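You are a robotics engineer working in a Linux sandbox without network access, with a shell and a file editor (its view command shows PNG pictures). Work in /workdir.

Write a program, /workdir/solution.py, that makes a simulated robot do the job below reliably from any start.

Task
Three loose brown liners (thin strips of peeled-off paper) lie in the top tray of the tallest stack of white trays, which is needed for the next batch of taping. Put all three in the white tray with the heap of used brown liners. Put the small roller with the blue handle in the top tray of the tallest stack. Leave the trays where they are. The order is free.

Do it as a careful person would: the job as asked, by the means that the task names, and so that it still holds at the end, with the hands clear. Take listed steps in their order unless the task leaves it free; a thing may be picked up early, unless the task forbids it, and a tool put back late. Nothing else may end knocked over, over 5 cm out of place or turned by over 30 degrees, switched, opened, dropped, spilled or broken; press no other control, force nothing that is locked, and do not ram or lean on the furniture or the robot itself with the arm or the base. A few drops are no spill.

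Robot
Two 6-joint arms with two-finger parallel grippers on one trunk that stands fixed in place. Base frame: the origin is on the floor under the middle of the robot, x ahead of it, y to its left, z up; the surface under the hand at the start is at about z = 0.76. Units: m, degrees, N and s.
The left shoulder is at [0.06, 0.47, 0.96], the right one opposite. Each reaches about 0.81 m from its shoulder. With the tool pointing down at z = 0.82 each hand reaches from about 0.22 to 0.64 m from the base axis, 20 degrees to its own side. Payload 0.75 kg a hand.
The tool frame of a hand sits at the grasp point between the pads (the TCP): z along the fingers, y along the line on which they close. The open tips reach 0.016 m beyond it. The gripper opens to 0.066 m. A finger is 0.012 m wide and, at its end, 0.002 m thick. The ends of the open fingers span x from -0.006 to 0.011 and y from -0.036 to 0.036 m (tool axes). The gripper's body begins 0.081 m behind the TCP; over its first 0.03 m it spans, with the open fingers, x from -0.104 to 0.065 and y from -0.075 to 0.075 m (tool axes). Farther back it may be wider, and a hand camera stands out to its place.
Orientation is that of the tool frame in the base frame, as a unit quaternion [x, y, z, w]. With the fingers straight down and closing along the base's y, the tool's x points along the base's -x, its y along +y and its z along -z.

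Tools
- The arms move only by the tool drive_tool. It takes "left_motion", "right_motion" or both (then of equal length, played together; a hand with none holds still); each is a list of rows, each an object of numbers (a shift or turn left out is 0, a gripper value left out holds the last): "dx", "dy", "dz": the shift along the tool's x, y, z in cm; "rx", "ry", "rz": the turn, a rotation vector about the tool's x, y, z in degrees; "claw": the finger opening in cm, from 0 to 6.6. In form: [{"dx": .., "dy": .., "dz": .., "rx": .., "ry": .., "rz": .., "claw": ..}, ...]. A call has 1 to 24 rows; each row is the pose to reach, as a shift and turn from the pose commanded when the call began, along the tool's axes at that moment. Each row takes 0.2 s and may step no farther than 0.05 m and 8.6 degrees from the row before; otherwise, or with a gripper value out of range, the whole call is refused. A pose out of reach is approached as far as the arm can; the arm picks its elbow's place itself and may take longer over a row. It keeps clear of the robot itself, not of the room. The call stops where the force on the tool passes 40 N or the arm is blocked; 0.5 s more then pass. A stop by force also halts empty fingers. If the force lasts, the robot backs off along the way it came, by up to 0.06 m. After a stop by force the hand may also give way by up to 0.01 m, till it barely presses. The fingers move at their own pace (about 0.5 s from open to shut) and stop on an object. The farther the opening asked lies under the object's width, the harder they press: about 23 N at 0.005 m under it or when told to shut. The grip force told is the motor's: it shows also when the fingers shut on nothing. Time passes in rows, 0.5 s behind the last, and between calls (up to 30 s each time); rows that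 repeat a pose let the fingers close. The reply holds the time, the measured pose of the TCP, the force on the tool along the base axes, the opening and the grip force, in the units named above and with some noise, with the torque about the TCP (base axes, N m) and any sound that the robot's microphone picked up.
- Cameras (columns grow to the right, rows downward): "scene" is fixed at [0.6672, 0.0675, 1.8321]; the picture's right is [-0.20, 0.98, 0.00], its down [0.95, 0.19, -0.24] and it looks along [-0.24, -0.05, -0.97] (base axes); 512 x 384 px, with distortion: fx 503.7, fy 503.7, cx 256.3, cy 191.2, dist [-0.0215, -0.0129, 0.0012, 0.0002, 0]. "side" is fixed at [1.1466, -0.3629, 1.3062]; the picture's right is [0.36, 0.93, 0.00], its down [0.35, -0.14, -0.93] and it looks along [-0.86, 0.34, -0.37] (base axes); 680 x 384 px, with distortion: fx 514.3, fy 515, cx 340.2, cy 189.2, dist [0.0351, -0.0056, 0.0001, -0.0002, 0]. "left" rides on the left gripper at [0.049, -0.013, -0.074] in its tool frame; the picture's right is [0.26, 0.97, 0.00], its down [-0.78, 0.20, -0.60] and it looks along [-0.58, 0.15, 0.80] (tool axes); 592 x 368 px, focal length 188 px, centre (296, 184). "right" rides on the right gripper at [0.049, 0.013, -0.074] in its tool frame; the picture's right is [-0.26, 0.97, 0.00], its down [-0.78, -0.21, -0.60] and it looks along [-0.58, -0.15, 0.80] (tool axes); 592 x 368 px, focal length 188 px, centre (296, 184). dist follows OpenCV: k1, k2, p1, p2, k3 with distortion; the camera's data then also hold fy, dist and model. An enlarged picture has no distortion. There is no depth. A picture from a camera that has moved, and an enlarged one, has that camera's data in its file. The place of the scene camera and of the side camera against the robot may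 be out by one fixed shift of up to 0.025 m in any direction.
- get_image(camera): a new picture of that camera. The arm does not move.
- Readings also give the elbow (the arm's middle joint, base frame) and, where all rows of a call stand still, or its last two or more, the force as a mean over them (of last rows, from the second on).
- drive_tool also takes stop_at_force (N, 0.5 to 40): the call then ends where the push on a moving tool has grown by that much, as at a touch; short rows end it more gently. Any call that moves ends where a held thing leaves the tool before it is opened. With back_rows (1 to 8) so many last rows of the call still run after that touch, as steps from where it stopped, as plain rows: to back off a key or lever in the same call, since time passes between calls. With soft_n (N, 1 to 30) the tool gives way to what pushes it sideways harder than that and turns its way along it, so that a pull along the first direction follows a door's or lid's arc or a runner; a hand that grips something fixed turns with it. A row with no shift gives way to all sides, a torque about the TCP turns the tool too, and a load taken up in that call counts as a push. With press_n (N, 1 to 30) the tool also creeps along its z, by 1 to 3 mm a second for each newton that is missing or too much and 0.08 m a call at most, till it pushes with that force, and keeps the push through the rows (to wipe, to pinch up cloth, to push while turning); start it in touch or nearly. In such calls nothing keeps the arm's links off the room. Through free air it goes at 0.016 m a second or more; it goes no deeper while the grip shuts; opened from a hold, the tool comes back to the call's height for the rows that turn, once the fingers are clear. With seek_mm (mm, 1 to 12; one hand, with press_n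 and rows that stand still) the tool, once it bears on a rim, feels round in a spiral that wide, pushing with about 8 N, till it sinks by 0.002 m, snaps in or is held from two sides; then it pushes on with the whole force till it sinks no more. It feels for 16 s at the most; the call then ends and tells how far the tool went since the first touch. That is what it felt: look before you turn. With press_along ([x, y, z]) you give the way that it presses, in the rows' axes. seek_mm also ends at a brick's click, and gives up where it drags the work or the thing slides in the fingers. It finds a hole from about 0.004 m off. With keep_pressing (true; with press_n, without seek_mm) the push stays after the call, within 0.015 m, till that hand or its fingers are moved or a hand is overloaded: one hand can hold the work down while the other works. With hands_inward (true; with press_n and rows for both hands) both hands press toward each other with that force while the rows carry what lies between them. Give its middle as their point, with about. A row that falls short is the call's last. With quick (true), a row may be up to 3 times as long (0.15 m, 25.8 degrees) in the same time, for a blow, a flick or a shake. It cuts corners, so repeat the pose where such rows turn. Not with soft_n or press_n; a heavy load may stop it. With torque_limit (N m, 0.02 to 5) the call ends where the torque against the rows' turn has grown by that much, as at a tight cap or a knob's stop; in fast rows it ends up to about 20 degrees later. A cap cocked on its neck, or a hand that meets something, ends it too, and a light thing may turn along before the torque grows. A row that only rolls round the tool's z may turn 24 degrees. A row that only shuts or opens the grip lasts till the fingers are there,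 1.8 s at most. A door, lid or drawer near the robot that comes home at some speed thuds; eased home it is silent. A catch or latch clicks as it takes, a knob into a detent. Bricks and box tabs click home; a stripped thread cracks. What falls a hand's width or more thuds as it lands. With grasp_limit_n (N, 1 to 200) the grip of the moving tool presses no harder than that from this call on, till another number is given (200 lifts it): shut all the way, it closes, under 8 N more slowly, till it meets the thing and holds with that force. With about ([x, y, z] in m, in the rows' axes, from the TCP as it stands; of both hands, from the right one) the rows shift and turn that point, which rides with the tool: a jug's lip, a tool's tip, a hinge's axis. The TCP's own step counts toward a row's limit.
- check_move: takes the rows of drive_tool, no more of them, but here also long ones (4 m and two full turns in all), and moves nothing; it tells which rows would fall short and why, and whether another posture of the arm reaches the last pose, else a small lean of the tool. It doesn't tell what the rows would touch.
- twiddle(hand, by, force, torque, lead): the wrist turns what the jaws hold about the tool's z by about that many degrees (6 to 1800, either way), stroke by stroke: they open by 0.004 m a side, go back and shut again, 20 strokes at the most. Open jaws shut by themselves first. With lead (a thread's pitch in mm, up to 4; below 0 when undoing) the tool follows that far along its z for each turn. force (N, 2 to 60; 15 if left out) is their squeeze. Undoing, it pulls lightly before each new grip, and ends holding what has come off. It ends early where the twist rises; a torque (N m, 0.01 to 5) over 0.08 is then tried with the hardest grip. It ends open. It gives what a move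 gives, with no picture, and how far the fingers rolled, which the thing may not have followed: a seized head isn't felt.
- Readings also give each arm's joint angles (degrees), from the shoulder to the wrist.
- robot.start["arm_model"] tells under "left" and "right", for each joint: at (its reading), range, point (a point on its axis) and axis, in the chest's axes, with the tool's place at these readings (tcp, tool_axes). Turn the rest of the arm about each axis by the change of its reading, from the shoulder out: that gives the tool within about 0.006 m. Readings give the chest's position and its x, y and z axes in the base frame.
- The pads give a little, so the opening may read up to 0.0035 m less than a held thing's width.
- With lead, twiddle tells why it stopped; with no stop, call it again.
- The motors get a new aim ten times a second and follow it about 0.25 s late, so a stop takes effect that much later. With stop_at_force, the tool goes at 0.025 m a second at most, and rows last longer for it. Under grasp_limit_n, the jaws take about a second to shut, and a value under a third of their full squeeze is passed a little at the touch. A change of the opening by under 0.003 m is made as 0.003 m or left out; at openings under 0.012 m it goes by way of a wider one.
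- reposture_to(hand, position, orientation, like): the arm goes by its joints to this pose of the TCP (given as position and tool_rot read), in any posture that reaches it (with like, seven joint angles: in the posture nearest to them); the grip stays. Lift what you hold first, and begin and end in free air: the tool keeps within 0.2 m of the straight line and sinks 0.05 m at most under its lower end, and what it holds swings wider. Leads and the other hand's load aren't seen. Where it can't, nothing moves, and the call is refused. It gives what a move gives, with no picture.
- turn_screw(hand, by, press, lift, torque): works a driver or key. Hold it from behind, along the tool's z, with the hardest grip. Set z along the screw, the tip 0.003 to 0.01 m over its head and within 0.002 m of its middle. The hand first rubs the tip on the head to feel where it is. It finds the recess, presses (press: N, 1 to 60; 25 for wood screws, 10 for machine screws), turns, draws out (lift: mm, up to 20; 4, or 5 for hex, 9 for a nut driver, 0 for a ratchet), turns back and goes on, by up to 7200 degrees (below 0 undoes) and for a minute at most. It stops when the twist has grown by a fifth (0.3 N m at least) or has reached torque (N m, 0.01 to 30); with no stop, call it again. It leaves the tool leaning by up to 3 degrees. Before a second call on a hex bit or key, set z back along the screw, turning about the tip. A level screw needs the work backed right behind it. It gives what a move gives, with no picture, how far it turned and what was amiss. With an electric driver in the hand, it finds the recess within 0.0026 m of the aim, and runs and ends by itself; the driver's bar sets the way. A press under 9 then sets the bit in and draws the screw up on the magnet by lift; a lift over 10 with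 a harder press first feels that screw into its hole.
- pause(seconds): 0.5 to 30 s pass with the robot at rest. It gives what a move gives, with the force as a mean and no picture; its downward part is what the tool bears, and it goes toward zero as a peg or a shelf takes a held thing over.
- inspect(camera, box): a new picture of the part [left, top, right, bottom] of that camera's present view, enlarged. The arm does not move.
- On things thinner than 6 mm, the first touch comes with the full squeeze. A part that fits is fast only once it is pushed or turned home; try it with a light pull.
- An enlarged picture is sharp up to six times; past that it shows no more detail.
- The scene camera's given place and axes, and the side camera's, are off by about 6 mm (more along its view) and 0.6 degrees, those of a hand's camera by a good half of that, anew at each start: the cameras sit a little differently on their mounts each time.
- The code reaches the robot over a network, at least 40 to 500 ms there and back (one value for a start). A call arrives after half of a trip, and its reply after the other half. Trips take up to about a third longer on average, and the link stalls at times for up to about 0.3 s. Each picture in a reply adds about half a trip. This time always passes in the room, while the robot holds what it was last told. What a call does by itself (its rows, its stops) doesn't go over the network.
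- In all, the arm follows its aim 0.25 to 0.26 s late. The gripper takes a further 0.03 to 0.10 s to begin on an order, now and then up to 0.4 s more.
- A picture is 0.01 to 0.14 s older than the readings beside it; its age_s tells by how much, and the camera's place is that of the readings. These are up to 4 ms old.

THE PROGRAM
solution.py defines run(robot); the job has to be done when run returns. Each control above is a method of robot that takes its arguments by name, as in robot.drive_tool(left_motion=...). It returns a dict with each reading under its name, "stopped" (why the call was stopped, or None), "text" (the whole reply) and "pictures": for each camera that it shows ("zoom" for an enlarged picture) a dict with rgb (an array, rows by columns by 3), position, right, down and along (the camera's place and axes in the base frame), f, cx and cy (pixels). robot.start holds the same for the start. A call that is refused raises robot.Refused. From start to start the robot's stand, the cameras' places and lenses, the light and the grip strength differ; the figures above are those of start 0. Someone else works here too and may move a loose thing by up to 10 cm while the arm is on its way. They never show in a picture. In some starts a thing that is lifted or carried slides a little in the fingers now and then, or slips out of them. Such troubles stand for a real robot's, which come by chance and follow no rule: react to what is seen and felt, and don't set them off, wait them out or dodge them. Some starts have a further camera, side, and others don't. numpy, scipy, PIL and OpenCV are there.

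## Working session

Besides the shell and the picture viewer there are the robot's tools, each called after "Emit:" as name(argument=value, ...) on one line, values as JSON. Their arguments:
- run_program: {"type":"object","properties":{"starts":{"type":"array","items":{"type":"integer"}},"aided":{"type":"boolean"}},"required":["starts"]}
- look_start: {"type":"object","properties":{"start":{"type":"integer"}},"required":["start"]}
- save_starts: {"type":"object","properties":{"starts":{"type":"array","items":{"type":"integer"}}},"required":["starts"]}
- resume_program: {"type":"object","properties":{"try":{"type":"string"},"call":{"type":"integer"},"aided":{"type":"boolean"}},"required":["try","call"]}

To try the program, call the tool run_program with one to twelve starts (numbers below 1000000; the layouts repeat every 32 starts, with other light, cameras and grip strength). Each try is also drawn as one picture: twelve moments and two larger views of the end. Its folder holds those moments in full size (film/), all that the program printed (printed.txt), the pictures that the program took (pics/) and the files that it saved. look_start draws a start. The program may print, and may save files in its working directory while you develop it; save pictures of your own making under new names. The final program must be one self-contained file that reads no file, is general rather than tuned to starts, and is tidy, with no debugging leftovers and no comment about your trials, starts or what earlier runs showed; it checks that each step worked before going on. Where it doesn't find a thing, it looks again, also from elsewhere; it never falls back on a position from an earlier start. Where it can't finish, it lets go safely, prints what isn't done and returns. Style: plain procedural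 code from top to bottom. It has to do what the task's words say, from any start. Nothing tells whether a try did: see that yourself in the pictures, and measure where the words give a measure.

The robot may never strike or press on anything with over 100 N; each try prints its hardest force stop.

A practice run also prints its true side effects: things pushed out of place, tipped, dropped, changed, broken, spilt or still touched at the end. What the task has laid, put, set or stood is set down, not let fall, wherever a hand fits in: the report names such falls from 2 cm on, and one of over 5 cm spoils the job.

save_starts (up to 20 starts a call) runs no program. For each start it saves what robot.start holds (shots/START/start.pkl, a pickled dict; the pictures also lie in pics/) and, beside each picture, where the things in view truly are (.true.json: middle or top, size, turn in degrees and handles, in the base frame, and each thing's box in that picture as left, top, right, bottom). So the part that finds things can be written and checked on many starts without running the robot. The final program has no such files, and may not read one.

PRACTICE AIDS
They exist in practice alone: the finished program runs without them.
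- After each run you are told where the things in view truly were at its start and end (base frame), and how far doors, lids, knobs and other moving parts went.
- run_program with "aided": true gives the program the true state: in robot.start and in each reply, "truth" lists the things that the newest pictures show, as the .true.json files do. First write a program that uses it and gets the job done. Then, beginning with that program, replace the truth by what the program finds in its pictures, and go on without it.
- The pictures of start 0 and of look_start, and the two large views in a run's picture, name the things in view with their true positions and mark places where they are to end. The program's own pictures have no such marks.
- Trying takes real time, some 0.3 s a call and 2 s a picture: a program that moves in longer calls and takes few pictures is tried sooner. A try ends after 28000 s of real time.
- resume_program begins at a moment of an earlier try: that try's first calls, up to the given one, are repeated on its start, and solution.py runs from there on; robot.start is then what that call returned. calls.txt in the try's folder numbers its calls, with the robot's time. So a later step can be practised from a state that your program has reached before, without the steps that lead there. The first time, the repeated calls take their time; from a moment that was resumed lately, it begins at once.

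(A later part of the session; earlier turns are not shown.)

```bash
        if not any(survey(job, stand_off) for stand_off in range(3)):
            print("Not done: the tallest stack and the tray with the heap can't both be seen.")
            return
        heap = in_tray_axes(job["heap tray"], job["heap"])
        if heap_before is not None and (cKDTree(heap_before).query(heap)[0] > 0.006).sum() > 40:
            job["delivered"] += 1
        heap_before = None
        if searches and not job["liners"] and (job["delivered"] < LINER_COUNT or job["roller"] is None):
            searches -= 1
            search_table(job)
        if job["liners"] and liner_tries:
            liner_tries -= 1
            heap_before = heap
            fetch_liner(job)
        elif job["roller"] is not None and not roller_in_place(job) and roller_tries:
            roller_tries -= 1
            fetch_roller(job)
        else:
            break
    for hand in SHOULDER:
        park(job, hand)
    if job["liners"]:
        print(f"Not done: {len(job['liners'])} liner(s) still lie outside the tray with the heap.")
    elif job["delivered"] < LINER_COUNT:
        print(f"Not confirmed: no loose liner is in view, but only {job['delivered']} were seen to arrive.")
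    if not roller_in_place(job):
        print("Not done: the roller isn't in the top tray of the tallest stack.")
E
cat > dev/wrap.py <<'E'


# ---- dev wrapper
import pickle as _pk, traceback as _tb
np.set_printoptions(precision=3,suppress=True,linewidth=200)
_LOG=[];_OUT=[]
def _say(*a): _OUT.append(f"{len(_LOG)-1} "+' '.join(str(x) for x in a))
def _fmt(v):
    if isinstance(v,dict) and 'points' in v: return f"<{v['colour']} {v['points'].mean(0)} z{v['floor']:.3f} n{len(v['points'])}>"
    if isinstance(v,dict): return ''
    if callable(v): return ''
    if isinstance(v,(list,tuple)): return '('+' '.join(_fmt(x) for x in v)+')'
    if isinstance(v,(float,np.floating)): return f'{v:.4f}'
    return ' '.join(str(v).split())
def _trace(name):
    f=globals()[name]
    def g(*a,**k):
        r=f(*a,**k); x=''
        if name in('survey','search_table') and 'heap' in a[0]:
            j=a[0]; x=f"t {j['reading']['t']} shift {j['camera shift']} trays {_fmt(j['trays'])} liners {_fmt(j['liners'])} roller {_fmt(j['roller'])} heap {len(j['heap'])} deliv {j['delivered']}"
        elif len(a)>1 and isinstance(a[1],str) and name in('set_fingers','touch_down','ease_up','lay_down'): x=f"tip {fingertips(a[0],a[1])} gap {finger_gap(a[0],a[1])} {a[0]['reading'][a[1]+'_grasp_force']} F {a[0]['reading'][a[1]+'_contact_force']}"
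        _say(name,_fmt(a),'->',_fmt(r),x); return r
    globals()[name]=g
for _n in 'survey search_table match paper_at_fingertips plan_liner_grip plan_liner_place plan_roller set_fingers touch_down ease_up straddle fetch_liner fetch_roller'.split():
    if _n in globals(): _trace(_n)
class _Proxy:
    def __init__(s,r): s.r=r; s.start=r.start; s.Refused=r.Refused; _LOG.append(('start',{},r.start))
    def __getattr__(s,n):
        def f(**k):
            r=getattr(s.r,n)(**k); _LOG.append((n,dict(k,tag=k.get('camera','')+('z' if n=='inspect' else '')),r))
            if r.get('stopped'): _say('STOP',r['stopped'][:110])
            ex=[l for l in r['text'].split('\n') if 'sound' in l or 'thud' in l or 'heard' in l]
            if ex: _say('SOUND',ex)
            return r
        return f
_run=run
def run(robot):
    try: _run(_Proxy(robot))
    finally:
        open('out.txt','w').write('\n'.join(_OUT)+'\n'); _pk.dump(_LOG,open('log.pkl','wb'))
E
cat > dev/t6.py <<'E'
import sys,os,time,pickle,json,glob; sys.path.insert(0,'dev')
from main import *
np.set_printoptions(precision=3,suppress=True,linewidth=200)
for s in sorted(int(x) for x in os.listdir('shots'))[:20]:
    pic=pickle.load(open(f'shots/{s}/start.pkl','rb'))['pictures']['scene']
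    t0=time.time(); tr=find_trays(pic); roller=None; P=[]
    for t in tr:
        r=find_roller(pic,t,TRAY_HALF,t[2]-RIM_HEIGHT,t[3]); roller=roller or r
        P.append(find_paper(pic,t,r))
    out=f"{s} {[round(float(t[2]),2) for t in tr]} {[[len(p['points']) for p in x] for x in P]}"
    if len(tr)==3 and s in(0,5,6,9,10,12,15):
        job={'trays':tr,'heap tray':tr[2],'liners':P[0],'roller':roller,'heap':P[2][0]['points'],'misses':0}
        for l in P[0]:
            for h in SHOULDER:
                g,c=plan_liner_grip(job,h,l); out+=f"\n    {h[0]} {c:.0f}"
                if g is not None and h=='left': out+=f" {g} off {np.linalg.norm(g[:2]-l['points'].mean(0)):.3f} skew {wrap(g[3]-bearing(long_axis(l['points'])),180):.0f} place {plan_liner_place(job,h,l,g)}"
        out+=f"\n    roller {plan_roller(job,'right',roller)}"
    print(' '.join(out.replace('\n    r ',' R ').split(' ')).replace('   ',' '),f'{time.time()-t0:.1f}s')
E
python3 dev/t6.py | tr -s ' '
```

```text
0 [0.94, 0.82, 0.79] [[1478, 1807, 2664], [], [14555]]
 l 31 [ 0.368 -0.009 0.924 -133.941 18. ] off 0.000 skew 10 place [ 0.355 0.238 0.77 -48.17 18. ] R 5
 l 23 [ 0.372 -0.096 0.924 -100.106 42. ] off 0.000 skew 0 place [ 0.355 0.248 0.77 -68.17 42. ] R 1
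 l 19 [ 0.52 -0.006 0.924 -43.082 36. ] off 0.007 skew -0 place [ 0.354 0.268 0.77 -78.17 36. ] R 77
 roller (array([ 0.391, -0.335, 0.808, 92.123, 8. ]), array([ 0.391, -0.038, 0.924, 90.295, 8. ]), np.float64(30.891626677966784)) 6.5s
1 [0.94, 0.82, 0.78] [[1507, 921, 2662], [], [14835]] 1.3s
2 [0.93, 0.82, 0.77] [[1271, 1782, 2497], [], [14435]] 1.2s
3 [0.93, 0.8, 0.77] [[1480, 1766, 2568], [], [14784]] 1.4s
4 [0.94, 0.83, 0.78] [[1529, 1815, 1625], [], [14984]] 1.3s
5 [0.93, 0.81, 0.77] [[1469, 1825, 2674], [], [14104]]
 l 40 [ 0.446 0.006 0.913 17.583 36. ] off 0.000 skew -10 place [ 0.477 0.331 0.757 -16.533 36. ] R 13
 l 40 [ 0.439 -0.072 0.913 -103.666 45. ] off 0.010 skew 5 place [ 0.47 0.271 0.757 -76.533 45. ] R 2
 l 32 [ 0.592 -0.009 0.913 -51.514 45. ] off 0.014 skew 0 place [ 0.473 0.291 0.757 -86.533 45. ] R 106
 roller (array([ 0.419, -0.321, 0.796, 83.782, 24. ]), array([ 0.463, -0.026, 0.913, 81.839, 24. ]), np.float64(39.0154805952164)) 5.4s
6 [0.93, 0.82, 0.77] [[1780, 1249, 2263], [], [14684]]
 l 54 [ 0.403 -0.142 0.918 -89.123 45. ] off 0.018 skew 15 place [ 0.404 0.196 0.76 -61.694 45. ] R 1
 l 62 [ 0.405 -0.07 0.918 -114.872 45. ] off 0.001 skew 25 place [ 0.404 0.176 0.76 -41.694 45. ] R 0
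 l 34 [ 0.54 -0.066 0.918 -47.106 45. ] off 0.021 skew -1 place [ 0.405 0.216 0.76 -81.694 45. ] R 60
 roller (array([ 0.404, -0.398, 0.801, 88.652, 0. ]), array([ 0.421, -0.102, 0.918, 86.908, 0. ]), np.float64(27.163425559367344)) 6.5s
7 [0.94, 0.81] [[1569, 1717, 2798], []] 1.8s
8 [0.95, 0.93, 0.81, 0.77] [[], [1493, 1781, 2546], [], [14196]] 1.7s
9 [0.93, 0.81, 0.77] [[1478, 1674, 2635], [], [14588]]
 l 7 [ 0.326 -0.009 0.912 -144.204 0. ] off 0.000 skew 0 place [ 0.314 0.248 0.757 -58.862 0. ] R 1
 l 16 [ 0.328 -0.095 0.912 -96.947 30. ] off 0.001 skew -0 place [ 0.314 0.248 0.757 -68.862 30. ] R 1
 l 15 [ 0.477 -0.009 0.912 -43.644 27. ] off 0.007 skew 0 place [ 0.313 0.268 0.757 -78.862 27. ] R 62
 roller (array([ 0.344, -0.336, 0.794, 91.755, 0. ]), array([ 0.347, -0.039, 0.912, 89.8 , 0. ]), np.float64(26.461920396530193)) 6.4s
10 [0.93, 0.82, 0.76] [[1536, 1810, 2282], [], [14566]]
 l 3 [ 0.382 0.079 0.918 -323.244 0. ] off 0.000 skew 0 place [0.364 0.41 0.748 1.92 0. ] R 16
 l 11 [ 0.385 -0.009 0.918 -100.189 18. ] off 0.000 skew 0 place [ 0.366 0.34 0.748 -68.08 18. ] R 6
 l 12 [ 0.532 0.082 0.918 -41.644 21. ] off 0.005 skew 0 place [ 0.366 0.36 0.748 -78.08 21. ] R 142
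 roller (array([ 0.407, -0.247, 0.808, 92.546, 32. ]), array([ 0.405, 0.05 , 0.918, 90.679, 32. ]), np.float64(43.46668052630493)) 5.9s
11 [0.93, 0.82, 0.78] [[1480, 1828, 2713], [], [14390]] 1.2s
12 [0.95, 0.83, 0.79] [[1477, 1781, 2401], [], [14566]]
 l 55 [ 0.452 0.003 0.931 16.29 42. ] off 0.000 skew -20 place [ 0.433 0.329 0.77 -18.375 42. ] R 13
 l 40 [ 0.457 -0.076 0.931 -95.549 45. ] off 0.009 skew 5 place [ 0.435 0.259 0.77 -58.375 45. ] R 6
 l 29 [ 0.596 0.012 0.931 -42.672 45. ] off 0.014 skew 0 place [ 0.435 0.289 0.77 -78.375 45. ] R 129
 roller (array([ 0.474, -0.323, 0.814, 92.328, 32. ]), array([ 0.474, -0.027, 0.931, 90.372, 32. ]), np.float64(43.68090117760566)) 6.2s
13 [0.98, 0.94, 0.82, 0.78] [[], [1569, 1903, 2768], [], [14853]] 1.3s
14 [0.94, 0.83, 0.78] [[1432, 1801, 2600], [], [14503]] 1.2s
15 [0.94, 0.83, 0.78] [[1461, 1733, 2717], [], [14909]]
 l 60 [ 0.458 0. 0.923 -113.315 39. ] off 0.002 skew 25 place [ 0.427 0.245 0.763 -33.561 39. ] R 13
 l 39 [ 0.47 -0.078 0.923 -89.294 45. ] off 0.008 skew 5 place [ 0.426 0.255 0.763 -53.561 45. ] R 8
 l 29 [ 0.605 0.02 0.923 -37.91 45. ] off 0.015 skew -0 place [ 0.423 0.285 0.763 -73.561 45. ] R 161
 roller (array([ 0.509, -0.322, 0.812, -82.909, 16. ]), array([ 0.447, -0.05 , 0.923, 95.241, 16. ]), np.float64(45.630823965944685)) 6.5s
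16 [0.98, 0.94, 0.82, 0.79] [[], [1577, 1925, 2792], [], [15060]] 1.3s
17 [0.93, 0.81, 0.76] [[1291, 1702, 2752], [], [15357]] 1.3s
18 [0.97, 0.93, 0.81, 0.78] [[], [1572, 1951, 2835], [], [15019]] 1.3s
19 [0.93, 0.93, 0.81, 0.78] [[], [1576, 1804, 2483], [], [14404]] 1.3s
```

```bash
cd /workdir && wc dev/main.py && cat dev/main.py
```

```text
  754  4622 36683 dev/main.py
"""Move the loose liners from the tallest stack of trays to the tray with the heap,
then lay the roller in the top tray of that stack.

A tray is (x, y, rim height, yaw). A hand pose is (x, y, z of the fingertips, heading, tilt):
the fingers close level and across the heading, and lean from the vertical toward it by the tilt.
"""
import cv2
import numpy as np
from scipy.optimize import minimize
from scipy.spatial import cKDTree
from scipy.spatial.transform import Rotation

UP = np.array([0.0, 0.0, 1.0])
TABLE_Z = 0.76
LINER_COUNT = 3

# The robot (m). Points of the hand are in tool axes.
SHOULDER = {"left": np.array([0.06, 0.47, 0.96]), "right": np.array([0.06, -0.47, 0.96])}
WRIST_TO_TCP = 0.2
FULL_REACH = 0.598
EASY_REACH = 0.586
FINGERTIP = np.array([0.003, 0.0, 0.016])
BODY_POINTS = np.array([(x, y, -0.081) for x in (-0.104, -0.02, 0.065) for y in (-0.075, 0, 0.075)]
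                       + [(x, y, -0.15) for x in (-0.12, 0.05) for y in (-0.06, 0.06)] + [(0.06, 0, -0.07)])

# The trays (m): half sizes of the outline, of the bright ridge on the rim and of the floor.
TRAY_HALF = np.array([0.170, 0.1275])
RIDGE_HALF = np.array([0.161, 0.119])
FLOOR_HALF = np.array([0.151, 0.109])
DIVIDER_HALF = 0.007
RIM_HEIGHT = 0.015

# The roller (m), from the middle of its handle toward its wheel.
HANDLE_RADIUS = 0.009
BALANCE_POINT = 0.023
WHEEL_POINT = 0.092
ROLLER_ENDS = (-0.042, 0.104)

# Finger openings (cm). A liner is first only bowed between the pads, and squeezed if that fails.
LINER_OPENING = 4.2
PINCH_GAPS = (0.45, 0.3, 0.0)
ROLLER_OPENING = 4.6


# ---------------------------------------------------------------- geometry

def turn(angle):
    c, s = np.cos(np.radians(angle)), np.sin(np.radians(angle))
    return np.moveaxis(np.array([[c, -s], [s, c]]), (0, 1), (-2, -1))


def bearing(vector):
    return np.degrees(np.arctan2(vector[..., 1], vector[..., 0]))


def wrap(angle, period=360):
    return (angle + period / 2) % period - period / 2


def grid(*values):
    return np.stack(np.meshgrid(*values, indexing="ij"), -1).reshape(-1, len(values)).astype(float)


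def long_axis(points):
    return np.linalg.eigh(np.cov(points.T))[1][:, 1]


def in_tray_axes(tray, xy):
    return (xy - tray[:2]) @ turn(tray[3])


def wall_clearance(tray, xy):
    """How far points lie from the nearest wall of a compartment; negative off its floor."""
    local = abs(in_tray_axes(tray, xy))
    return np.minimum((FLOOR_HALF - local).min(-1), local[..., 0] - DIVIDER_HALF)


def ground(trays, xy, margin=0.0):
    """Height of the table, tray floor or rim under points, with the rims widened by a margin."""
    height = np.full(xy.shape[:-1], TABLE_Z)
    for tray in trays:
        over = (abs(in_tray_axes(tray, xy)) < TRAY_HALF + margin).all(-1)
        top = tray[2] - RIM_HEIGHT * (wall_clearance(tray, xy) > margin)
        height = np.where(over, np.maximum(height, top), height)
    return height


def tool_axes(heading, tilt):
    return Rotation.from_euler("ZY", np.stack([heading, 180 - tilt], -1), degrees=True).as_matrix()


def tip_offset(axes):
    """From the TCP to the point between the fingertips, at the height of their lowest corners."""
    return axes @ FINGERTIP - 0.008 * abs(axes[..., 2, :1]) * UP


# ---------------------------------------------------------------- pictures

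def project(pic, points):
    rays = np.asarray(points, float) - pic["position"]
    depth = np.maximum(rays @ pic["along"], 1e-4)
    x, y = rays @ pic["right"] / depth, rays @ pic["down"] / depth
    k1, k2, p1, p2, k3 = pic.get("dist", np.zeros(5))
    r2 = np.minimum(x * x + y * y, 1.5)
    radial = 1 + r2 * (k1 + r2 * (k2 + r2 * k3))
    x, y = (x * radial + 2 * p1 * x * y + p2 * (r2 + 2 * x * x),
            y * radial + p1 * (r2 + 2 * y * y) + 2 * p2 * x * y)
    return np.stack([pic["cx"] + pic["f"] * x, pic["cy"] + pic.get("fy", pic["f"]) * y], -1)


def plan_view(pic, centre, half, z, cell=0.001, yaw=0.0):
    """A picture redrawn on a level plane: colours, the place of each cell and which cells are in view."""
    u, v = (np.arange(-round(h / cell), round(h / cell) + 1) * cell for h in half)
    xy = grid(u, v).reshape(len(u), len(v), 2) @ turn(yaw).T + np.asarray(centre)[:2]
    pixels = project(pic, np.dstack([xy, np.full(xy.shape[:2], z)])).astype(np.float32)
    last = np.float32(pic["rgb"].shape[1::-1]) - 1
    seen = ((pixels >= 0) & (pixels <= last)).all(-1)
    return cv2.remap(pic["rgb"].astype(np.float32), np.clip(pixels, 0, last), None, cv2.INTER_LINEAR), xy, seen


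def morph(mask, operation, size):
    disc = cv2.getStructuringElement(cv2.MORPH_ELLIPSE, (size, size))
    return cv2.morphologyEx(mask.astype(np.uint8), operation, disc) > 0


def colour_masks(rgb, seen):
    """Sort pixels by their colour against the white of the trays. A liner's back is pale, not brown."""
    red, green, blue = np.log(cv2.GaussianBlur(rgb.astype(np.float32), (0, 0), 1.0) + 10).transpose(2, 0, 1)
    glare = blue > np.log(250)
    usable = seen & ~glare
    if usable.any():
        white = usable & (blue > np.percentile(blue[usable], 90) - 0.5)
        red, green, blue = red - np.median((red - green)[white]), green, blue - np.median((blue - green)[white])
        level = np.median(green[white])
    else:
        level = np.log(250)
    warmth, light = red - blue, np.exp(green - level) * seen
    wheel = morph((warmth > 0.3) & (red - green > 0.52 * warmth) & (light > 0.2), cv2.MORPH_OPEN, 5)
    brown = (warmth > 0.28) & (light > 0.36) & ~morph(wheel, cv2.MORPH_DILATE, 13)
    pale = morph((warmth > 0.085) & (light > 0.55) & (light < 1.15) & ~glare, cv2.MORPH_OPEN, 3)
    handle = morph((warmth < -0.2) & (blue - green > 0.11) & (light > 0.15), cv2.MORPH_OPEN, 5)
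    return {"brown": brown, "paper": brown | pale, "deep brown": brown & (warmth > 0.5),
            "handle": handle, "wheel": wheel, "bare": (light > 0.5) & (abs(warmth) < 0.06) & ~glare}


def blobs(mask, gap, least):
    """The patches of a mask, joined across narrow gaps, that have at least so many pixels."""
    count, labels = cv2.connectedComponents(morph(mask, cv2.MORPH_DILATE, gap).astype(np.uint8))
    patches = (mask & (labels == label) for label in range(1, count))
    return [patch for patch in patches if patch.sum() >= least]


def scene_picture(job, tray=None):
    """A picture of the scene camera, enlarged on a tray if one is given, with its place corrected."""
    if tray is None:
        pic = job["robot"].get_image(camera="scene")["pictures"]["scene"]
    else:
        corners = grid((-1, 1), (-1, 1)) * (TRAY_HALF + 0.015) @ turn(tray[3]).T + tray[:2]
        pixels = project(job["overview"], np.c_[corners, np.full(4, tray[2])])
        pixels = np.clip(pixels, 0, job["overview"]["rgb"].shape[1::-1])
        box = [int(v) for v in np.r_[pixels.min(0), pixels.max(0)]]
        pic = job["robot"].inspect(camera="scene", box=box)["pictures"]["zoom"]
    return dict(pic, position=pic["position"] + job["camera shift"])


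def hand_picture(job, hand):
    """A picture of a hand's camera, its centre corrected by where the open fingertips show."""
    pic = job["robot"].get_image(camera=hand)["pictures"][hand]
    tcp, axes = tcp_pose(job, hand)
    half = finger_gap(job, hand) / 2
    grey = cv2.GaussianBlur(pic["rgb"].max(-1).astype(np.float32), (0, 0), 1.0)
    pixels = np.dstack(np.indices(grey.shape)[::-1])
    errors = []
    for side in (-1, 1):
        marks = np.array([(0.011, side * half, 0.016), (0.021, side * (half - 0.008), 0.016)])
        corner, outward = project(pic, tcp + marks @ axes.T)
        near = np.linalg.norm(pixels - corner, axis=-1) < 28
        dark = pixels[near & (grey < min(75, (np.percentile(grey[near], 80) + grey[near].min()) / 2))] - corner
        if len(dark):
            errors.append(dark[np.argmax(dark @ (outward - corner))])
    if half > 0.015 and len(errors) == 2 and np.linalg.norm(errors[0] - errors[1]) < 9 \
            and np.linalg.norm(errors, axis=1).max() < 23:
        job["lens shift"][hand] = np.mean(errors, 0)
    shift = job["lens shift"][hand]
    return dict(pic, cx=pic["cx"] + shift[0], cy=pic["cy"] + shift[1])


# ---------------------------------------------------------------- finding things

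def ridge_lines(pic, tray):
    """How clearly the four sides and the divider of a tray show as bright ridges, and how much is in view."""
    a, b = RIDGE_HALF
    t = np.linspace(-0.9, 0.9, 60)
    local = np.array([grid([u], b * t) for u in (-a, 0, a)] + [grid(a * t, [v]) for v in (-b, b)])
    across = np.array([[(0.005, 0)]] * 3 + [[(0, 0.005)]] * 2)
    xy = np.vstack([local - across, local, local + across]) @ turn(tray[3]).T + tray[:2]
    pixels = project(pic, np.dstack([xy, np.full(xy.shape[:2], tray[2])])).astype(np.float32)
    seen = ((pixels[5:10] > 3) & (pixels[5:10] < np.array(pic["rgb"].shape[1::-1]) - 4)).all(-1)
    before, on, after = np.split(cv2.remap(pic["rgb"][..., 2].astype(np.float32), pixels, None, cv2.INTER_CUBIC), 3)
    strength = np.clip((on - np.maximum(before, after)) / (on + 60), -0.02, 0.12) * seen
    return strength.mean(1), seen.mean(1)


def fit_tray(pic, guess):
    """Refine a tray's pose, its height following from its apparent size. None if no tray is there."""
    simplex = np.vstack([guess, guess + np.diag([0.002, 0.002, 0.01, 0.7])])
    tray = minimize(lambda t: -ridge_lines(pic, t)[0].sum(), guess, method="Nelder-Mead",
                    options={"initial_simplex": simplex, "xatol": 1e-3, "fatol": 1e-4}).x
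    strength, seen = ridge_lines(pic, tray)
    strength = strength[seen > 0.2] / seen[seen > 0.2]
    return tray if len(strength) >= 4 and seen.mean() > 0.55 and strength.min() > 0.025 and strength.mean() > 0.055 else None


def find_trays(pic):
    """The top tray of each stack in view, the tallest first."""
    cell, pad, level, eye = 0.003, 90, TABLE_Z + 0.1, pic["position"]
    centre, half = (0.45, 0.0), (0.42, 0.9)
    rgb, _, seen = plan_view(pic, centre, half, level, cell)
    du, dv = np.gradient(cv2.GaussianBlur(rgb[..., 2], (0, 0), 1.5))
    edges = (du + 1j * dv)[seen]
    main_yaw = np.degrees(np.angle(np.sum(edges ** 4 / (abs(edges) ** 2 + 1)))) / 4
    guesses = []
    for twist in np.r_[-7:8, 83:98]:
        rgb, xy, seen = plan_view(pic, centre, half if twist < 45 else half[::-1], level, cell, main_yaw + twist)
        blue, lines = rgb[..., 2], []
        for axis, length in ((0, (65, 1)), (1, (1, 91))):
            beside = np.maximum(np.roll(blue, 2, axis), np.roll(blue, -2, axis))
            ridge = np.clip((blue - beside) / (blue + 60), -0.02, 0.08) * (seen & (blue > 70))
            lines.append(np.pad(np.sqrt(np.maximum(cv2.blur(ridge, length), 0)), pad))
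        best, height = np.zeros_like(blue), np.zeros_like(blue)
        for z in np.arange(TABLE_Z - 0.04, TABLE_Z + 0.3, 0.01):
            a, b = np.minimum(np.round(RIDGE_HALF * (eye[2] - level) / (eye[2] - z) / cell), pad - 1).astype(int)
            score = (sum(lines[0][pad + k:k - pad, pad:-pad] for k in (-a, 0, a))
                     + sum(lines[1][pad:-pad, pad + k:k - pad] for k in (-b, b)))
            height[score > best] = z
            best = np.maximum(best, score)
        for i, j in np.argwhere((best == cv2.dilate(best, np.ones((41, 41)))) & (best > 0.7)):
            middle = eye[:2] + (xy[i, j] - eye[:2]) * (eye[2] - height[i, j]) / (eye[2] - level)
            guesses.append((best[i, j], np.r_[middle, height[i, j], main_yaw + twist]))
    trays = []
    for _, guess in sorted(guesses, key=lambda g: -g[0]):
        if all((abs(in_tray_axes(tray, guess[:2])) > 1.9 * RIDGE_HALF).any() for tray in trays):
            tray = fit_tray(pic, guess)
            if tray is not None:
                trays.append(tray)
    return sorted(trays, key=lambda tray: -tray[2])


def find_roller(pic, centre, half, floor, yaw=0.0):
    """The blue handle with a red wheel in line with it, lying on the given floor, or None."""
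    rgb, xy, seen = plan_view(pic, centre, half, floor + HANDLE_RADIUS, yaw=yaw)
    masks = colour_masks(rgb, seen)
    for patch in blobs(masks["handle"], 9, 400):
        points = xy[patch]
        axis = long_axis(points)
        along = (points - points.mean(0)) @ axis
        middle = points.mean(0) + axis * (along.min() + along.max()) / 2
        for way in (axis, -axis):
            wheel = np.linalg.norm(xy[masks["wheel"]] - middle - WHEEL_POINT * way, axis=1) < 0.025
            if 0.05 < np.ptp(along) < 0.11 and wheel.sum() > 40:
                outline = middle + grid(ROLLER_ENDS, (-0.014, 0.014)) @ turn(bearing(way)).T
                return {"colour": "handle", "points": points, "floor": floor, "height": HANDLE_RADIUS,
                        "middle": middle, "way": way, "outline": outline}
    return None


def liner_from(points, floor):
    return {"colour": "paper", "points": points, "floor": floor, "height": 0.002,
< truncated lines 285-438 >
... in np.linspace(0, 1, 7)])
    laid = xy[:, None] + held @ turn(heading).transpose(0, 2, 1)
    costs = 60000 * np.maximum(0.045 - wall_clearance(tray, laid).min(1), 0) ** 2
    if len(clutter):
        distance = cKDTree(clutter[::7]).query(laid, distance_upper_bound=0.05)[0]
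        costs += 400 * np.maximum(0.04 - distance[:, 0], 0) + 400 * np.maximum(0.025 - distance.min(1), 0)
    poses = [np.c_[xy, np.full(len(xy), tray[2] - RIM_HEIGHT), heading, np.full(len(xy), tilt)] for tilt in tilts]
    return np.vstack(poses), np.tile(costs, len(tilts))


def clutter_besides(job, thing):
    others = [other for other in job["liners"] + [job["roller"]] if other is not None and other is not thing]
    return np.vstack([job["heap"]] + [other["points"] for other in others])


def plan_liner_place(job, hand, liner, grip):
    """Where to lay a liner: in the heap's tray, or on the tall stack where the hand on that side can take it."""
    carrier = heap_hand(job)
    tray = job["heap tray"] if hand == carrier else job["trays"][0]
    poses, costs = placings(tray, liner, grip, np.unique(np.r_[0, 12, 24, 36, grip[4]]), clutter_besides(job, liner))
    costs += 0.5 * abs(poses[:, 4] - grip[4])
    if hand != carrier:
        away = poses[:, :2] - SHOULDER[carrier][:2]
        costs += 300 * np.linalg.norm(away, axis=1) + 0.5 * abs(wrap(poses[:, 3] - bearing(away), 180))
    return best_pose(job, hand, poses, costs, LINER_OPENING)[0]


def plan_roller(job, hand, roller, shift=(0, 0)):
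    """A grip across the handle at the balance point and a place on the tall stack, with one tilt for both."""
    best = (None, None, np.inf)
    along = np.array([BALANCE_POINT, BALANCE_POINT - 0.012, BALANCE_POINT - 0.024])
    spots = roller["middle"] + along[:, None] * roller["way"]
    for tilt, heading in grid(np.arange(0, 41, 8), bearing(roller["way"]) + np.array([0, 180])):
        poses = np.c_[spots, np.tile([roller["floor"], heading, tilt], (len(spots), 1))]
        grip, cost = best_pose(job, hand, poses, 0.5 * tilt + 1000 * (BALANCE_POINT - along), ROLLER_OPENING, shift)
        if cost < best[2]:
            poses, costs = placings(job["trays"][0], roller, grip, [tilt], clutter_besides(job, roller))
            place, cost = best_pose(job, hand, poses, cost + costs + 0.03 * abs(wrap(poses[:, 3] - heading)), ROLLER_OPENING)
            if cost < best[2]:
                best = (grip, place, cost)
    return best


def heap_hand(job):
    return min(SHOULDER, key=lambda hand: np.linalg.norm(SHOULDER[hand][:2] - job["heap tray"][:2]))


# ---------------------------------------------------------------- moving

def tcp_pose(job, hand):
    reading = job["reading"]
    return np.array(reading[hand + "_position"]), Rotation.from_quat(reading[hand + "_tool_rot"]).as_matrix()


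def fingertips(job, hand):
    tcp, axes = tcp_pose(job, hand)
    return tcp + tip_offset(axes)


def finger_gap(job, hand):
    return job["reading"][hand + "_finger_gap"]


def safe_height(job):
    """A fingertip height that clears every stack: before any is known, that of the lower hand."""
    return job["trays"][0][2] + 0.07 if job["trays"] else min(fingertips(job, hand)[2] for hand in SHOULDER)


def drive(job, hand, rows, **options):
    job["reading"] = job["robot"].drive_tool(**{hand + "_motion": rows}, **options)
    return not job["reading"]["stopped"]


def arm_path(hand, start, end, pace):
    """TCP poses from start to end that swing the wrist round the shoulder and keep it in reach."""
    wrists = [tcp - WRIST_TO_TCP * axes[:, 2] - SHOULDER[hand] for tcp, axes in (start, end)]
    first, last = (np.array([np.linalg.norm(wrist[:2]), bearing(wrist), wrist[2]]) for wrist in wrists)
    last[0] = min(last[0], np.sqrt(FULL_REACH ** 2 - last[2] ** 2))
    begin, finish = (Rotation.from_euler("z", -polar[1], degrees=True) * Rotation.from_matrix(pose[1])
                     for polar, pose in ((first, start), (last, end)))
    for count in range(1, 200):
        parts = np.linspace(0, 1, count + 1)[:, None]
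        radius, swing, height = (first + parts * (last - first)).T
        swings = Rotation.from_euler("z", swing[:, None], degrees=True)
        turns = swings * begin * Rotation.from_rotvec(parts * (begin.inv() * finish).as_rotvec())
        tcps = SHOULDER[hand] + swings.apply(np.c_[radius, 0 * radius, height]) + turns.apply(WRIST_TO_TCP * UP)
        if np.linalg.norm(np.diff(tcps, axis=0), axis=1).max() <= pace \
                and np.degrees((turns[:-1].inv() * turns[1:]).magnitude()).max() <= 200 * pace:
            break
    return list(zip(tcps, turns.as_matrix()))


def move(job, hand, pose, claw=None, pace=0.035):
    """Move toward a pose. Joint friction alone can stop a call, so a stop is followed by a slower try."""
    axes = tool_axes(pose[3], pose[4])
    for speed in (1, 0.5, 0.3):
        path = arm_path(hand, tcp_pose(job, hand), (pose[:3] - tip_offset(axes), axes), pace * speed)
        for first in range(0, len(path) - 1, 24):
            origin, frame = path[first]
            rows = []
            for tcp, tool in path[first + 1:first + 25]:
                step = np.r_[100 * (tcp - origin) @ frame, Rotation.from_matrix(frame.T @ tool).as_rotvec(degrees=True)]
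                rows.append(dict(zip(("dx", "dy", "dz", "rx", "ry", "rz"), step.tolist())))
            if claw is not None:
                rows[0]["claw"] = claw
            if not drive(job, hand, rows):
                break
        else:
            return True
    return False


def settle(job, hand, pose, level=0.012, pace=0.02):
    """Repeat a move until the soft joints have brought the fingertips there."""
    for _ in range(4):
        if not move(job, hand, pose, pace=pace):
            return False
        error = fingertips(job, hand) - pose[:3]
        if np.linalg.norm(error[:2]) < 0.003 and abs(error[2]) < level:
            break
    return True


def drawn_back(pose, height):
    """The pose drawn back along the fingers until it is higher by so much."""
    fingers = tool_axes(pose[3], pose[4])[:, 2]
    return pose + np.r_[fingers * height / fingers[2], 0, 0]


def raised(pose, height):
    return pose + (0, 0, height, 0, 0)


def present_pose(job, hand):
    axes = tcp_pose(job, hand)[1]
    return np.r_[fingertips(job, hand), bearing(axes[:, 1]) - 90, np.degrees(np.arcsin(-axes[2, 0]))]


def travel(job, hand, pose, claw=None, pace=0.035):
    """Go up clear of the stacks, across, and down to a pose."""
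    height = safe_height(job)
    above = present_pose(job, hand)
    above[2] = height
    for _ in range(3):
        if fingertips(job, hand)[2] < height - 0.02 and not move(job, hand, above, pace=pace):
            return False
    above = raised(pose, max(height - pose[2], 0))
    if not move(job, hand, above, claw, pace):
        return False
    if above[2] - pose[2] > 0.05 and np.linalg.norm(fingertips(job, hand)[:2] - pose[:2]) > 0.008:
        move(job, hand, above, pace=pace)
    return above[2] == pose[2] or move(job, hand, pose, pace=pace)


def park(job, hand, stand_off=0):
    """Bring a hand high and to its own side, out of the scene camera's view of the trays."""
    swing = np.sign(SHOULDER[hand][1]) * (45 + 20 * stand_off)
    pose = np.r_[SHOULDER[hand][:2] + 0.27 * turn(swing)[:, 0], max(safe_height(job), TABLE_Z + 0.3), swing, 0]
    if np.linalg.norm(fingertips(job, hand) - pose[:3]) > 0.06:
        travel(job, hand, pose)


def set_fingers(job, hand, claw, **options):
    return drive(job, hand, [{"claw": claw}] * 2, **options)


def touch_down(job, hand, force=2):
    """Creep straight down until a light push takes the hand no lower."""
    for rows in (12, 6, 8, 8, 8):
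        before = fingertips(job, hand)[2]
        drive(job, hand, [{"dz": 0}] * rows, press_n=force, press_along=(-tcp_pose(job, hand)[1][2]).tolist())
        if rows < 12 and before - fingertips(job, hand)[2] < 0.001:
            break
    return fingertips(job, hand)[2]


def ease_up(job, hand, height):
    """Rise in small steps until the fingertips have just left what they touch."""
    goal = fingertips(job, hand)[2] + height
    for _ in range(12):
        drive(job, hand, [dict(zip(("dx", "dy", "dz"), (0.4 * tcp_pose(job, hand)[1][2]).tolist()))])
        if fingertips(job, hand)[2] >= goal:
            break


# ---------------------------------------------------------------- the steps of the job

def straddle(job, hand, thing, plan, opening):
    """Set the open fingertips on the floor on either side of a thing, guided by the hand's camera.

    plan(shift) gives the grip for the thing shifted from where it was surveyed. Returns that grip,
    or None if the thing is no longer there.
    """
    floor, shift = thing["floor"], np.zeros(2)
    hover = drawn_back(plan(shift), 0.075)
    if not travel(job, hand, hover, opening):
        return None
    shift = match(hand_picture(job, hand), thing, floor, shift, 0.05)
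    grip = None if shift is None else plan(shift)
    if grip is None:
        return None
    for _ in range(3):
        pose = np.r_[grip[:2] + shift, floor, grip[3:]]
        if not settle(job, hand, drawn_back(raised(pose, 0.02), 0.015)):
            return None
        pic = hand_picture(job, hand)
        shift = match(pic, thing, floor, shift, 0.03)
        if shift is None or not settle(job, hand, np.r_[grip[:2] + shift, floor + 0.026, grip[3:]], level=0.02):
            return None
        touched = touch_down(job, hand)
        if abs(touched - thing["floor"]) > 0.045:
            return None
        floor = touched
        shift = match(hand_picture(job, hand), thing, floor, shift, 0.035)
        if shift is None:
            return None
        along, across = abs((fingertips(job, hand)[:2] - grip[:2] - shift) @ turn(grip[3]))
        if along < 0.01 and across < 0.006:
            if thing["floor"] > job["trays"][0][2] - 0.03:
                job["shifts seen"].append(job["camera shift"][:2] + shift)
                job["shifts felt"].append(job["camera shift"][2] + floor - thing["floor"])
            return grip
        move(job, hand, raised(present_pose(job, hand), 0.045))
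    return None


def lay_down(job, hand, pose, force):
    """From above a pose, lower the hand until it or what it holds touches the floor there."""
    if not settle(job, hand, raised(pose, 0.028)):
        return False
    return touch_down(job, hand, force) < pose[2] + 0.025


def release_liner(job, hand):
    """Open the fingers just off the floor, so that they don't drag the tray, and draw back."""
    ease_up(job, hand, 0.002)
    set_fingers(job, hand, LINER_OPENING)
    move(job, hand, raised(present_pose(job, hand), 0.06), pace=0.015)


def fetch_liner(job):
    """Take the easiest loose liner to the heap's tray, or nearer to the hand that can. True if it was laid down."""
    carrier = heap_hand(job)
    choices = [(plan_liner_grip(job, hand, liner)[1] + 75 * (hand != carrier), hand, liner)
               for liner in job["liners"] for hand in SHOULDER]
    cost, hand, liner = min(choices, key=lambda choice: choice[0])
    if not np.isfinite(cost):
        return False
    grip = straddle(job, hand, liner, lambda shift: plan_liner_grip(job, hand, liner, shift)[0], LINER_OPENING)
    place = None if grip is None else plan_liner_place(job, hand, liner, grip)
    if place is None:
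        return False
    pinched_at = present_pose(job, hand)
    set_fingers(job, hand, PINCH_GAPS[min(job["misses"], len(PINCH_GAPS) - 1)])
    job["misses"] += 1
    if finger_gap(job, hand) > 0.009:
        release_liner(job, hand)
        return False
    move(job, hand, drawn_back(pinched_at, 0.08), pace=0.015)
    if not paper_at_fingertips(job, hand):
        lay_down(job, hand, pinched_at, 2)
        release_liner(job, hand)
        return False
    carried = travel(job, hand, raised(place, 0.07), pace=0.028) and lay_down(job, hand, place, 2)
    carried = carried and paper_at_fingertips(job, hand)
    release_liner(job, hand)
    if carried:
        job["misses"] = 0
    return carried


def holds_roller(job, hand):
    return 0.008 < finger_gap(job, hand) < 0.026


def fetch_roller(job):
    """Take the roller by its handle and lay it on the tall stack."""
    roller = job["roller"]
    costs = {hand: plan_roller(job, hand, roller)[2] for hand in SHOULDER}
    hand = min(costs, key=costs.get)
    if not np.isfinite(costs[hand]):
        return False
    grip = straddle(job, hand, roller, lambda shift: plan_roller(job, hand, roller, shift)[0], ROLLER_OPENING)
    if grip is None:
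        return False
    poses, costs = placings(job["trays"][0], roller, grip, [grip[4]], clutter_besides(job, roller))
    place = best_pose(job, hand, poses, costs + 0.03 * abs(wrap(poses[:, 3] - grip[3])), ROLLER_OPENING)[0]
    ease_up(job, hand, 0.001)
    set_fingers(job, hand, 0.0)
    carried = holds_roller(job, hand) and travel(job, hand, raised(place, 0.06), pace=0.022)
    carried = carried and holds_roller(job, hand) and lay_down(job, hand, place, 3)
    set_fingers(job, hand, ROLLER_OPENING)
    move(job, hand, drawn_back(present_pose(job, hand), 0.07), pace=0.015)
    return carried


def roller_in_place(job):
    tray, roller = job["trays"][0], job["roller"]
    return roller is not None and roller["floor"] > tray[2] - 0.03 and lies_in(tray, roller, 0.005)


def run(robot):
    job = {"robot": robot, "reading": robot.start, "trays": [], "delivered": 0, "misses": 0,
           "shifts seen": [np.zeros(2)], "shifts felt": [], "lens shift": {hand: np.zeros(2) for hand in SHOULDER}}
    liner_tries, roller_tries, searches, heap_before = 12, 5, 3, None
    while True:
        if not any(survey(job, stand_off) for stand_off in range(3)):
            print("Not done: the tallest stack and the tray with the heap can't both be seen.")
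            return
        heap = in_tray_axes(job["heap tray"], job["heap"])
        if heap_before is not None and (cKDTree(heap_before).query(heap)[0] > 0.006).sum() > 40:
            job["delivered"] += 1
        heap_before = None
        if searches and not job["liners"] and (job["delivered"] < LINER_COUNT or job["roller"] is None):
            searches -= 1
            search_table(job)
        if job["liners"] and liner_tries:
            liner_tries -= 1
            heap_before = heap
            fetch_liner(job)
        elif job["roller"] is not None and not roller_in_place(job) and roller_tries:
            roller_tries -= 1
            fetch_roller(job)
        else:
            break
    for hand in SHOULDER:
        park(job, hand)
    if job["liners"]:
        print(f"Not done: {len(job['liners'])} liner(s) still lie outside the tray with the heap.")
    elif job["delivered"] < LINER_COUNT:
        print(f"Not confirmed: no loose liner is in view, but only {job['delivered']} were seen to arrive.")
    if not roller_in_place(job):
        print("Not done: the roller isn't in the top tray of the tallest stack.")
```

```bash
cd /workdir && cat dev/wrap.py dev/t6.py dev/lg.py dev/mont.py dev/summ.py; ls dev runs shots; nproc
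```

```text
# ---- dev wrapper
import pickle as _pk, traceback as _tb
np.set_printoptions(precision=3,suppress=True,linewidth=200)
_LOG=[];_OUT=[]
def _say(*a): _OUT.append(f"{len(_LOG)-1} "+' '.join(str(x) for x in a))
def _fmt(v):
    if isinstance(v,dict) and 'points' in v: return f"<{v['colour']} {v['points'].mean(0)} z{v['floor']:.3f} n{len(v['points'])}>"
    if isinstance(v,dict): return ''
    if callable(v): return ''
    if isinstance(v,(list,tuple)): return '('+' '.join(_fmt(x) for x in v)+')'
    if isinstance(v,(float,np.floating)): return f'{v:.4f}'
    return ' '.join(str(v).split())
def _trace(name):
    f=globals()[name]
    def g(*a,**k):
        r=f(*a,**k); x=''
        if name in('survey','search_table') and 'heap' in a[0]:
            j=a[0]; x=f"t {j['reading']['t']} shift {j['camera shift']} trays {_fmt(j['trays'])} liners {_fmt(j['liners'])} roller {_fmt(j['roller'])} heap {len(j['heap'])} deliv {j['delivered']}"
        elif len(a)>1 and isinstance(a[1],str) and name in('set_fingers','touch_down','ease_up','lay_down'): x=f"tip {fingertips(a[0],a[1])} gap {finger_gap(a[0],a[1])} {a[0]['reading'][a[1]+'_grasp_force']} F {a[0]['reading'][a[1]+'_contact_force']}"
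        _say(name,_fmt(a),'->',_fmt(r),x); return r
    globals()[name]=g
for _n in 'survey search_table match paper_at_fingertips plan_liner_grip plan_liner_place plan_roller set_fingers touch_down ease_up straddle fetch_liner fetch_roller'.split():
    if _n in globals(): _trace(_n)
class _Proxy:
    def __init__(s,r): s.r=r; s.start=r.start; s.Refused=r.Refused; _LOG.append(('start',{},r.start))
    def __getattr__(s,n):
        def f(**k):
            r=getattr(s.r,n)(**k); _LOG.append((n,dict(k,tag=k.get('camera','')+('z' if n=='inspect' else '')),r))
            if r.get('stopped'): _say('STOP',r['stopped'][:110])
            ex=[l for l in r['text'].split('\n') if 'sound' in l or 'thud' in l or 'heard' in l]
            if ex: _say('SOUND',ex)
            return r
        return f
_run=run
def run(robot):
    try: _run(_Proxy(robot))
    finally:
        open('out.txt','w').write('\n'.join(_OUT)+'\n'); _pk.dump(_LOG,open('log.pkl','wb'))
import sys,os,time,pickle,json,glob; sys.path.insert(0,'dev')
from main import *
np.set_printoptions(precision=3,suppress=True,linewidth=200)
for s in sorted(int(x) for x in os.listdir('shots'))[:20]:
    pic=pickle.load(open(f'shots/{s}/start.pkl','rb'))['pictures']['scene']
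    t0=time.time(); tr=find_trays(pic); roller=None; P=[]
    for t in tr:
        r=find_roller(pic,t,TRAY_HALF,t[2]-RIM_HEIGHT,t[3]); roller=roller or r
        P.append(find_paper(pic,t,r))
    out=f"{s} {[round(float(t[2]),2) for t in tr]} {[[len(p['points']) for p in x] for x in P]}"
    if len(tr)==3 and s in(0,5,6,9,10,12,15):
        job={'trays':tr,'heap tray':tr[2],'liners':P[0],'roller':roller,'heap':P[2][0]['points'],'misses':0}
        for l in P[0]:
            for h in SHOULDER:
                g,c=plan_liner_grip(job,h,l); out+=f"\n    {h[0]} {c:.0f}"
                if g is not None and h=='left': out+=f" {g} off {np.linalg.norm(g[:2]-l['points'].mean(0)):.3f} skew {wrap(g[3]-bearing(long_axis(l['points'])),180):.0f} place {plan_liner_place(job,h,l,g)}"
        out+=f"\n    roller {plan_roller(job,'right',roller)}"
    print(' '.join(out.replace('\n    r ',' R ').split(' ')).replace('   ',' '),f'{time.time()-t0:.1f}s')
import sys,pickle,cv2,numpy as np
L=pickle.load(open(sys.argv[1]+'/log.pkl','rb'))
cols=int(sys.argv[2]); sc=float(sys.argv[3]); sel=sys.argv[4:]
ims=[]
for i,(n,kw,r) in enumerate(L):
    if str(i) in sel or kw.get('tag') in sel:
        for c,p in r['pictures'].items():
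            im=cv2.resize(np.ascontiguousarray(p['rgb'][...,::-1]),None,fx=sc,fy=sc,interpolation=cv2.INTER_AREA); cv2.putText(im,f"{i} {kw.get('tag')}",(3,12),0,0.45,(0,255,255),1); ims.append(im)
h=max(i.shape[0] for i in ims); w=max(i.shape[1] for i in ims)
M=np.zeros(((len(ims)+cols-1)//cols*h,cols*w,3),np.uint8)
for k,i in enumerate(ims): M[k//cols*h:k//cols*h+i.shape[0],k%cols*w:k%cols*w+i.shape[1]]=i
cv2.imwrite('view/a.png',M)
import sys,cv2,numpy as np
out=sys.argv[1]; cols=int(sys.argv[2]); fs=sys.argv[3:]
ims=[cv2.imread(f) for f in fs]
h=max(i.shape[0] for i in ims); w=max(i.shape[1] for i in ims)
rows=(len(ims)+cols-1)//cols
M=np.zeros((rows*h,cols*w,3),np.uint8)
for k,(i,f) in enumerate(zip(ims,fs)):
    M[k//cols*h:k//cols*h+i.shape[0],k%cols*w:k%cols*w+i.shape[1]]=i
    cv2.putText(M,f[-28:],(k%cols*w+3,k//cols*h+12),0,0.42,(0,255,255),1)
cv2.imwrite(out,M)
import json,glob,sys,pickle,numpy as np,os
for s in sorted(int(x) for x in os.listdir('shots')):
    th={}
    for f in glob.glob(f'shots/{s}/pics/*.true.json'):
        for t in json.load(open(f))['things']:
            th[(t['name'],tuple(t['centre']))]=t
    d=pickle.load(open(f'shots/{s}/start.pkl','rb'))
    print('==',s,list(d['pictures']),d['left_position'],d['right_position'],'cam',d['pictures']['scene']['position'],d['pictures']['scene']['f'],d['pictures']['scene']['rgb'].shape,d['pictures']['left']['rgb'].shape,d['pictures']['left']['f'])
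    for (n,c),t in sorted(th.items()):
        if n=='battery tray': continue
        if n=='used liner':
            k=np.array(t['own_corners']); 
            print('  ',n,c,'L %.3f W %.3f'%(np.linalg.norm(k[0]-k[1]),np.linalg.norm(k[1]-k[2])),'z',k[:,2],'ang %.0f'%np.degrees(np.arctan2(*(k[1]-k[0])[1::-1])))
        else: print('  ',n,c,t.get('size'),t.get('yaw'),t.get('foot_top_z'))
dev:
a1.py
e1.py
e2.py
e3.py
e4.py
e5.py
kin.py
lg.py
lib0.py
lib1.py
main.py
mont.py
ov.py
summ.py
t1.py
t2.py
t3.py
t4.py
t5.py
t6.py
vis.py
wrap.py

runs:
003_start0
004_start0
004_start12
004_start6
004_start9
005_start9
006_start9
007_start9
008_start0
008_start10
008_start2
008_start9

shots:
0
1
10
100
1000
1001
1002
1003
101
102
103
11
12
13
14
15
16
17
18
19
2
3
32
33
34
35
4
5
6
7
8
9
2
```

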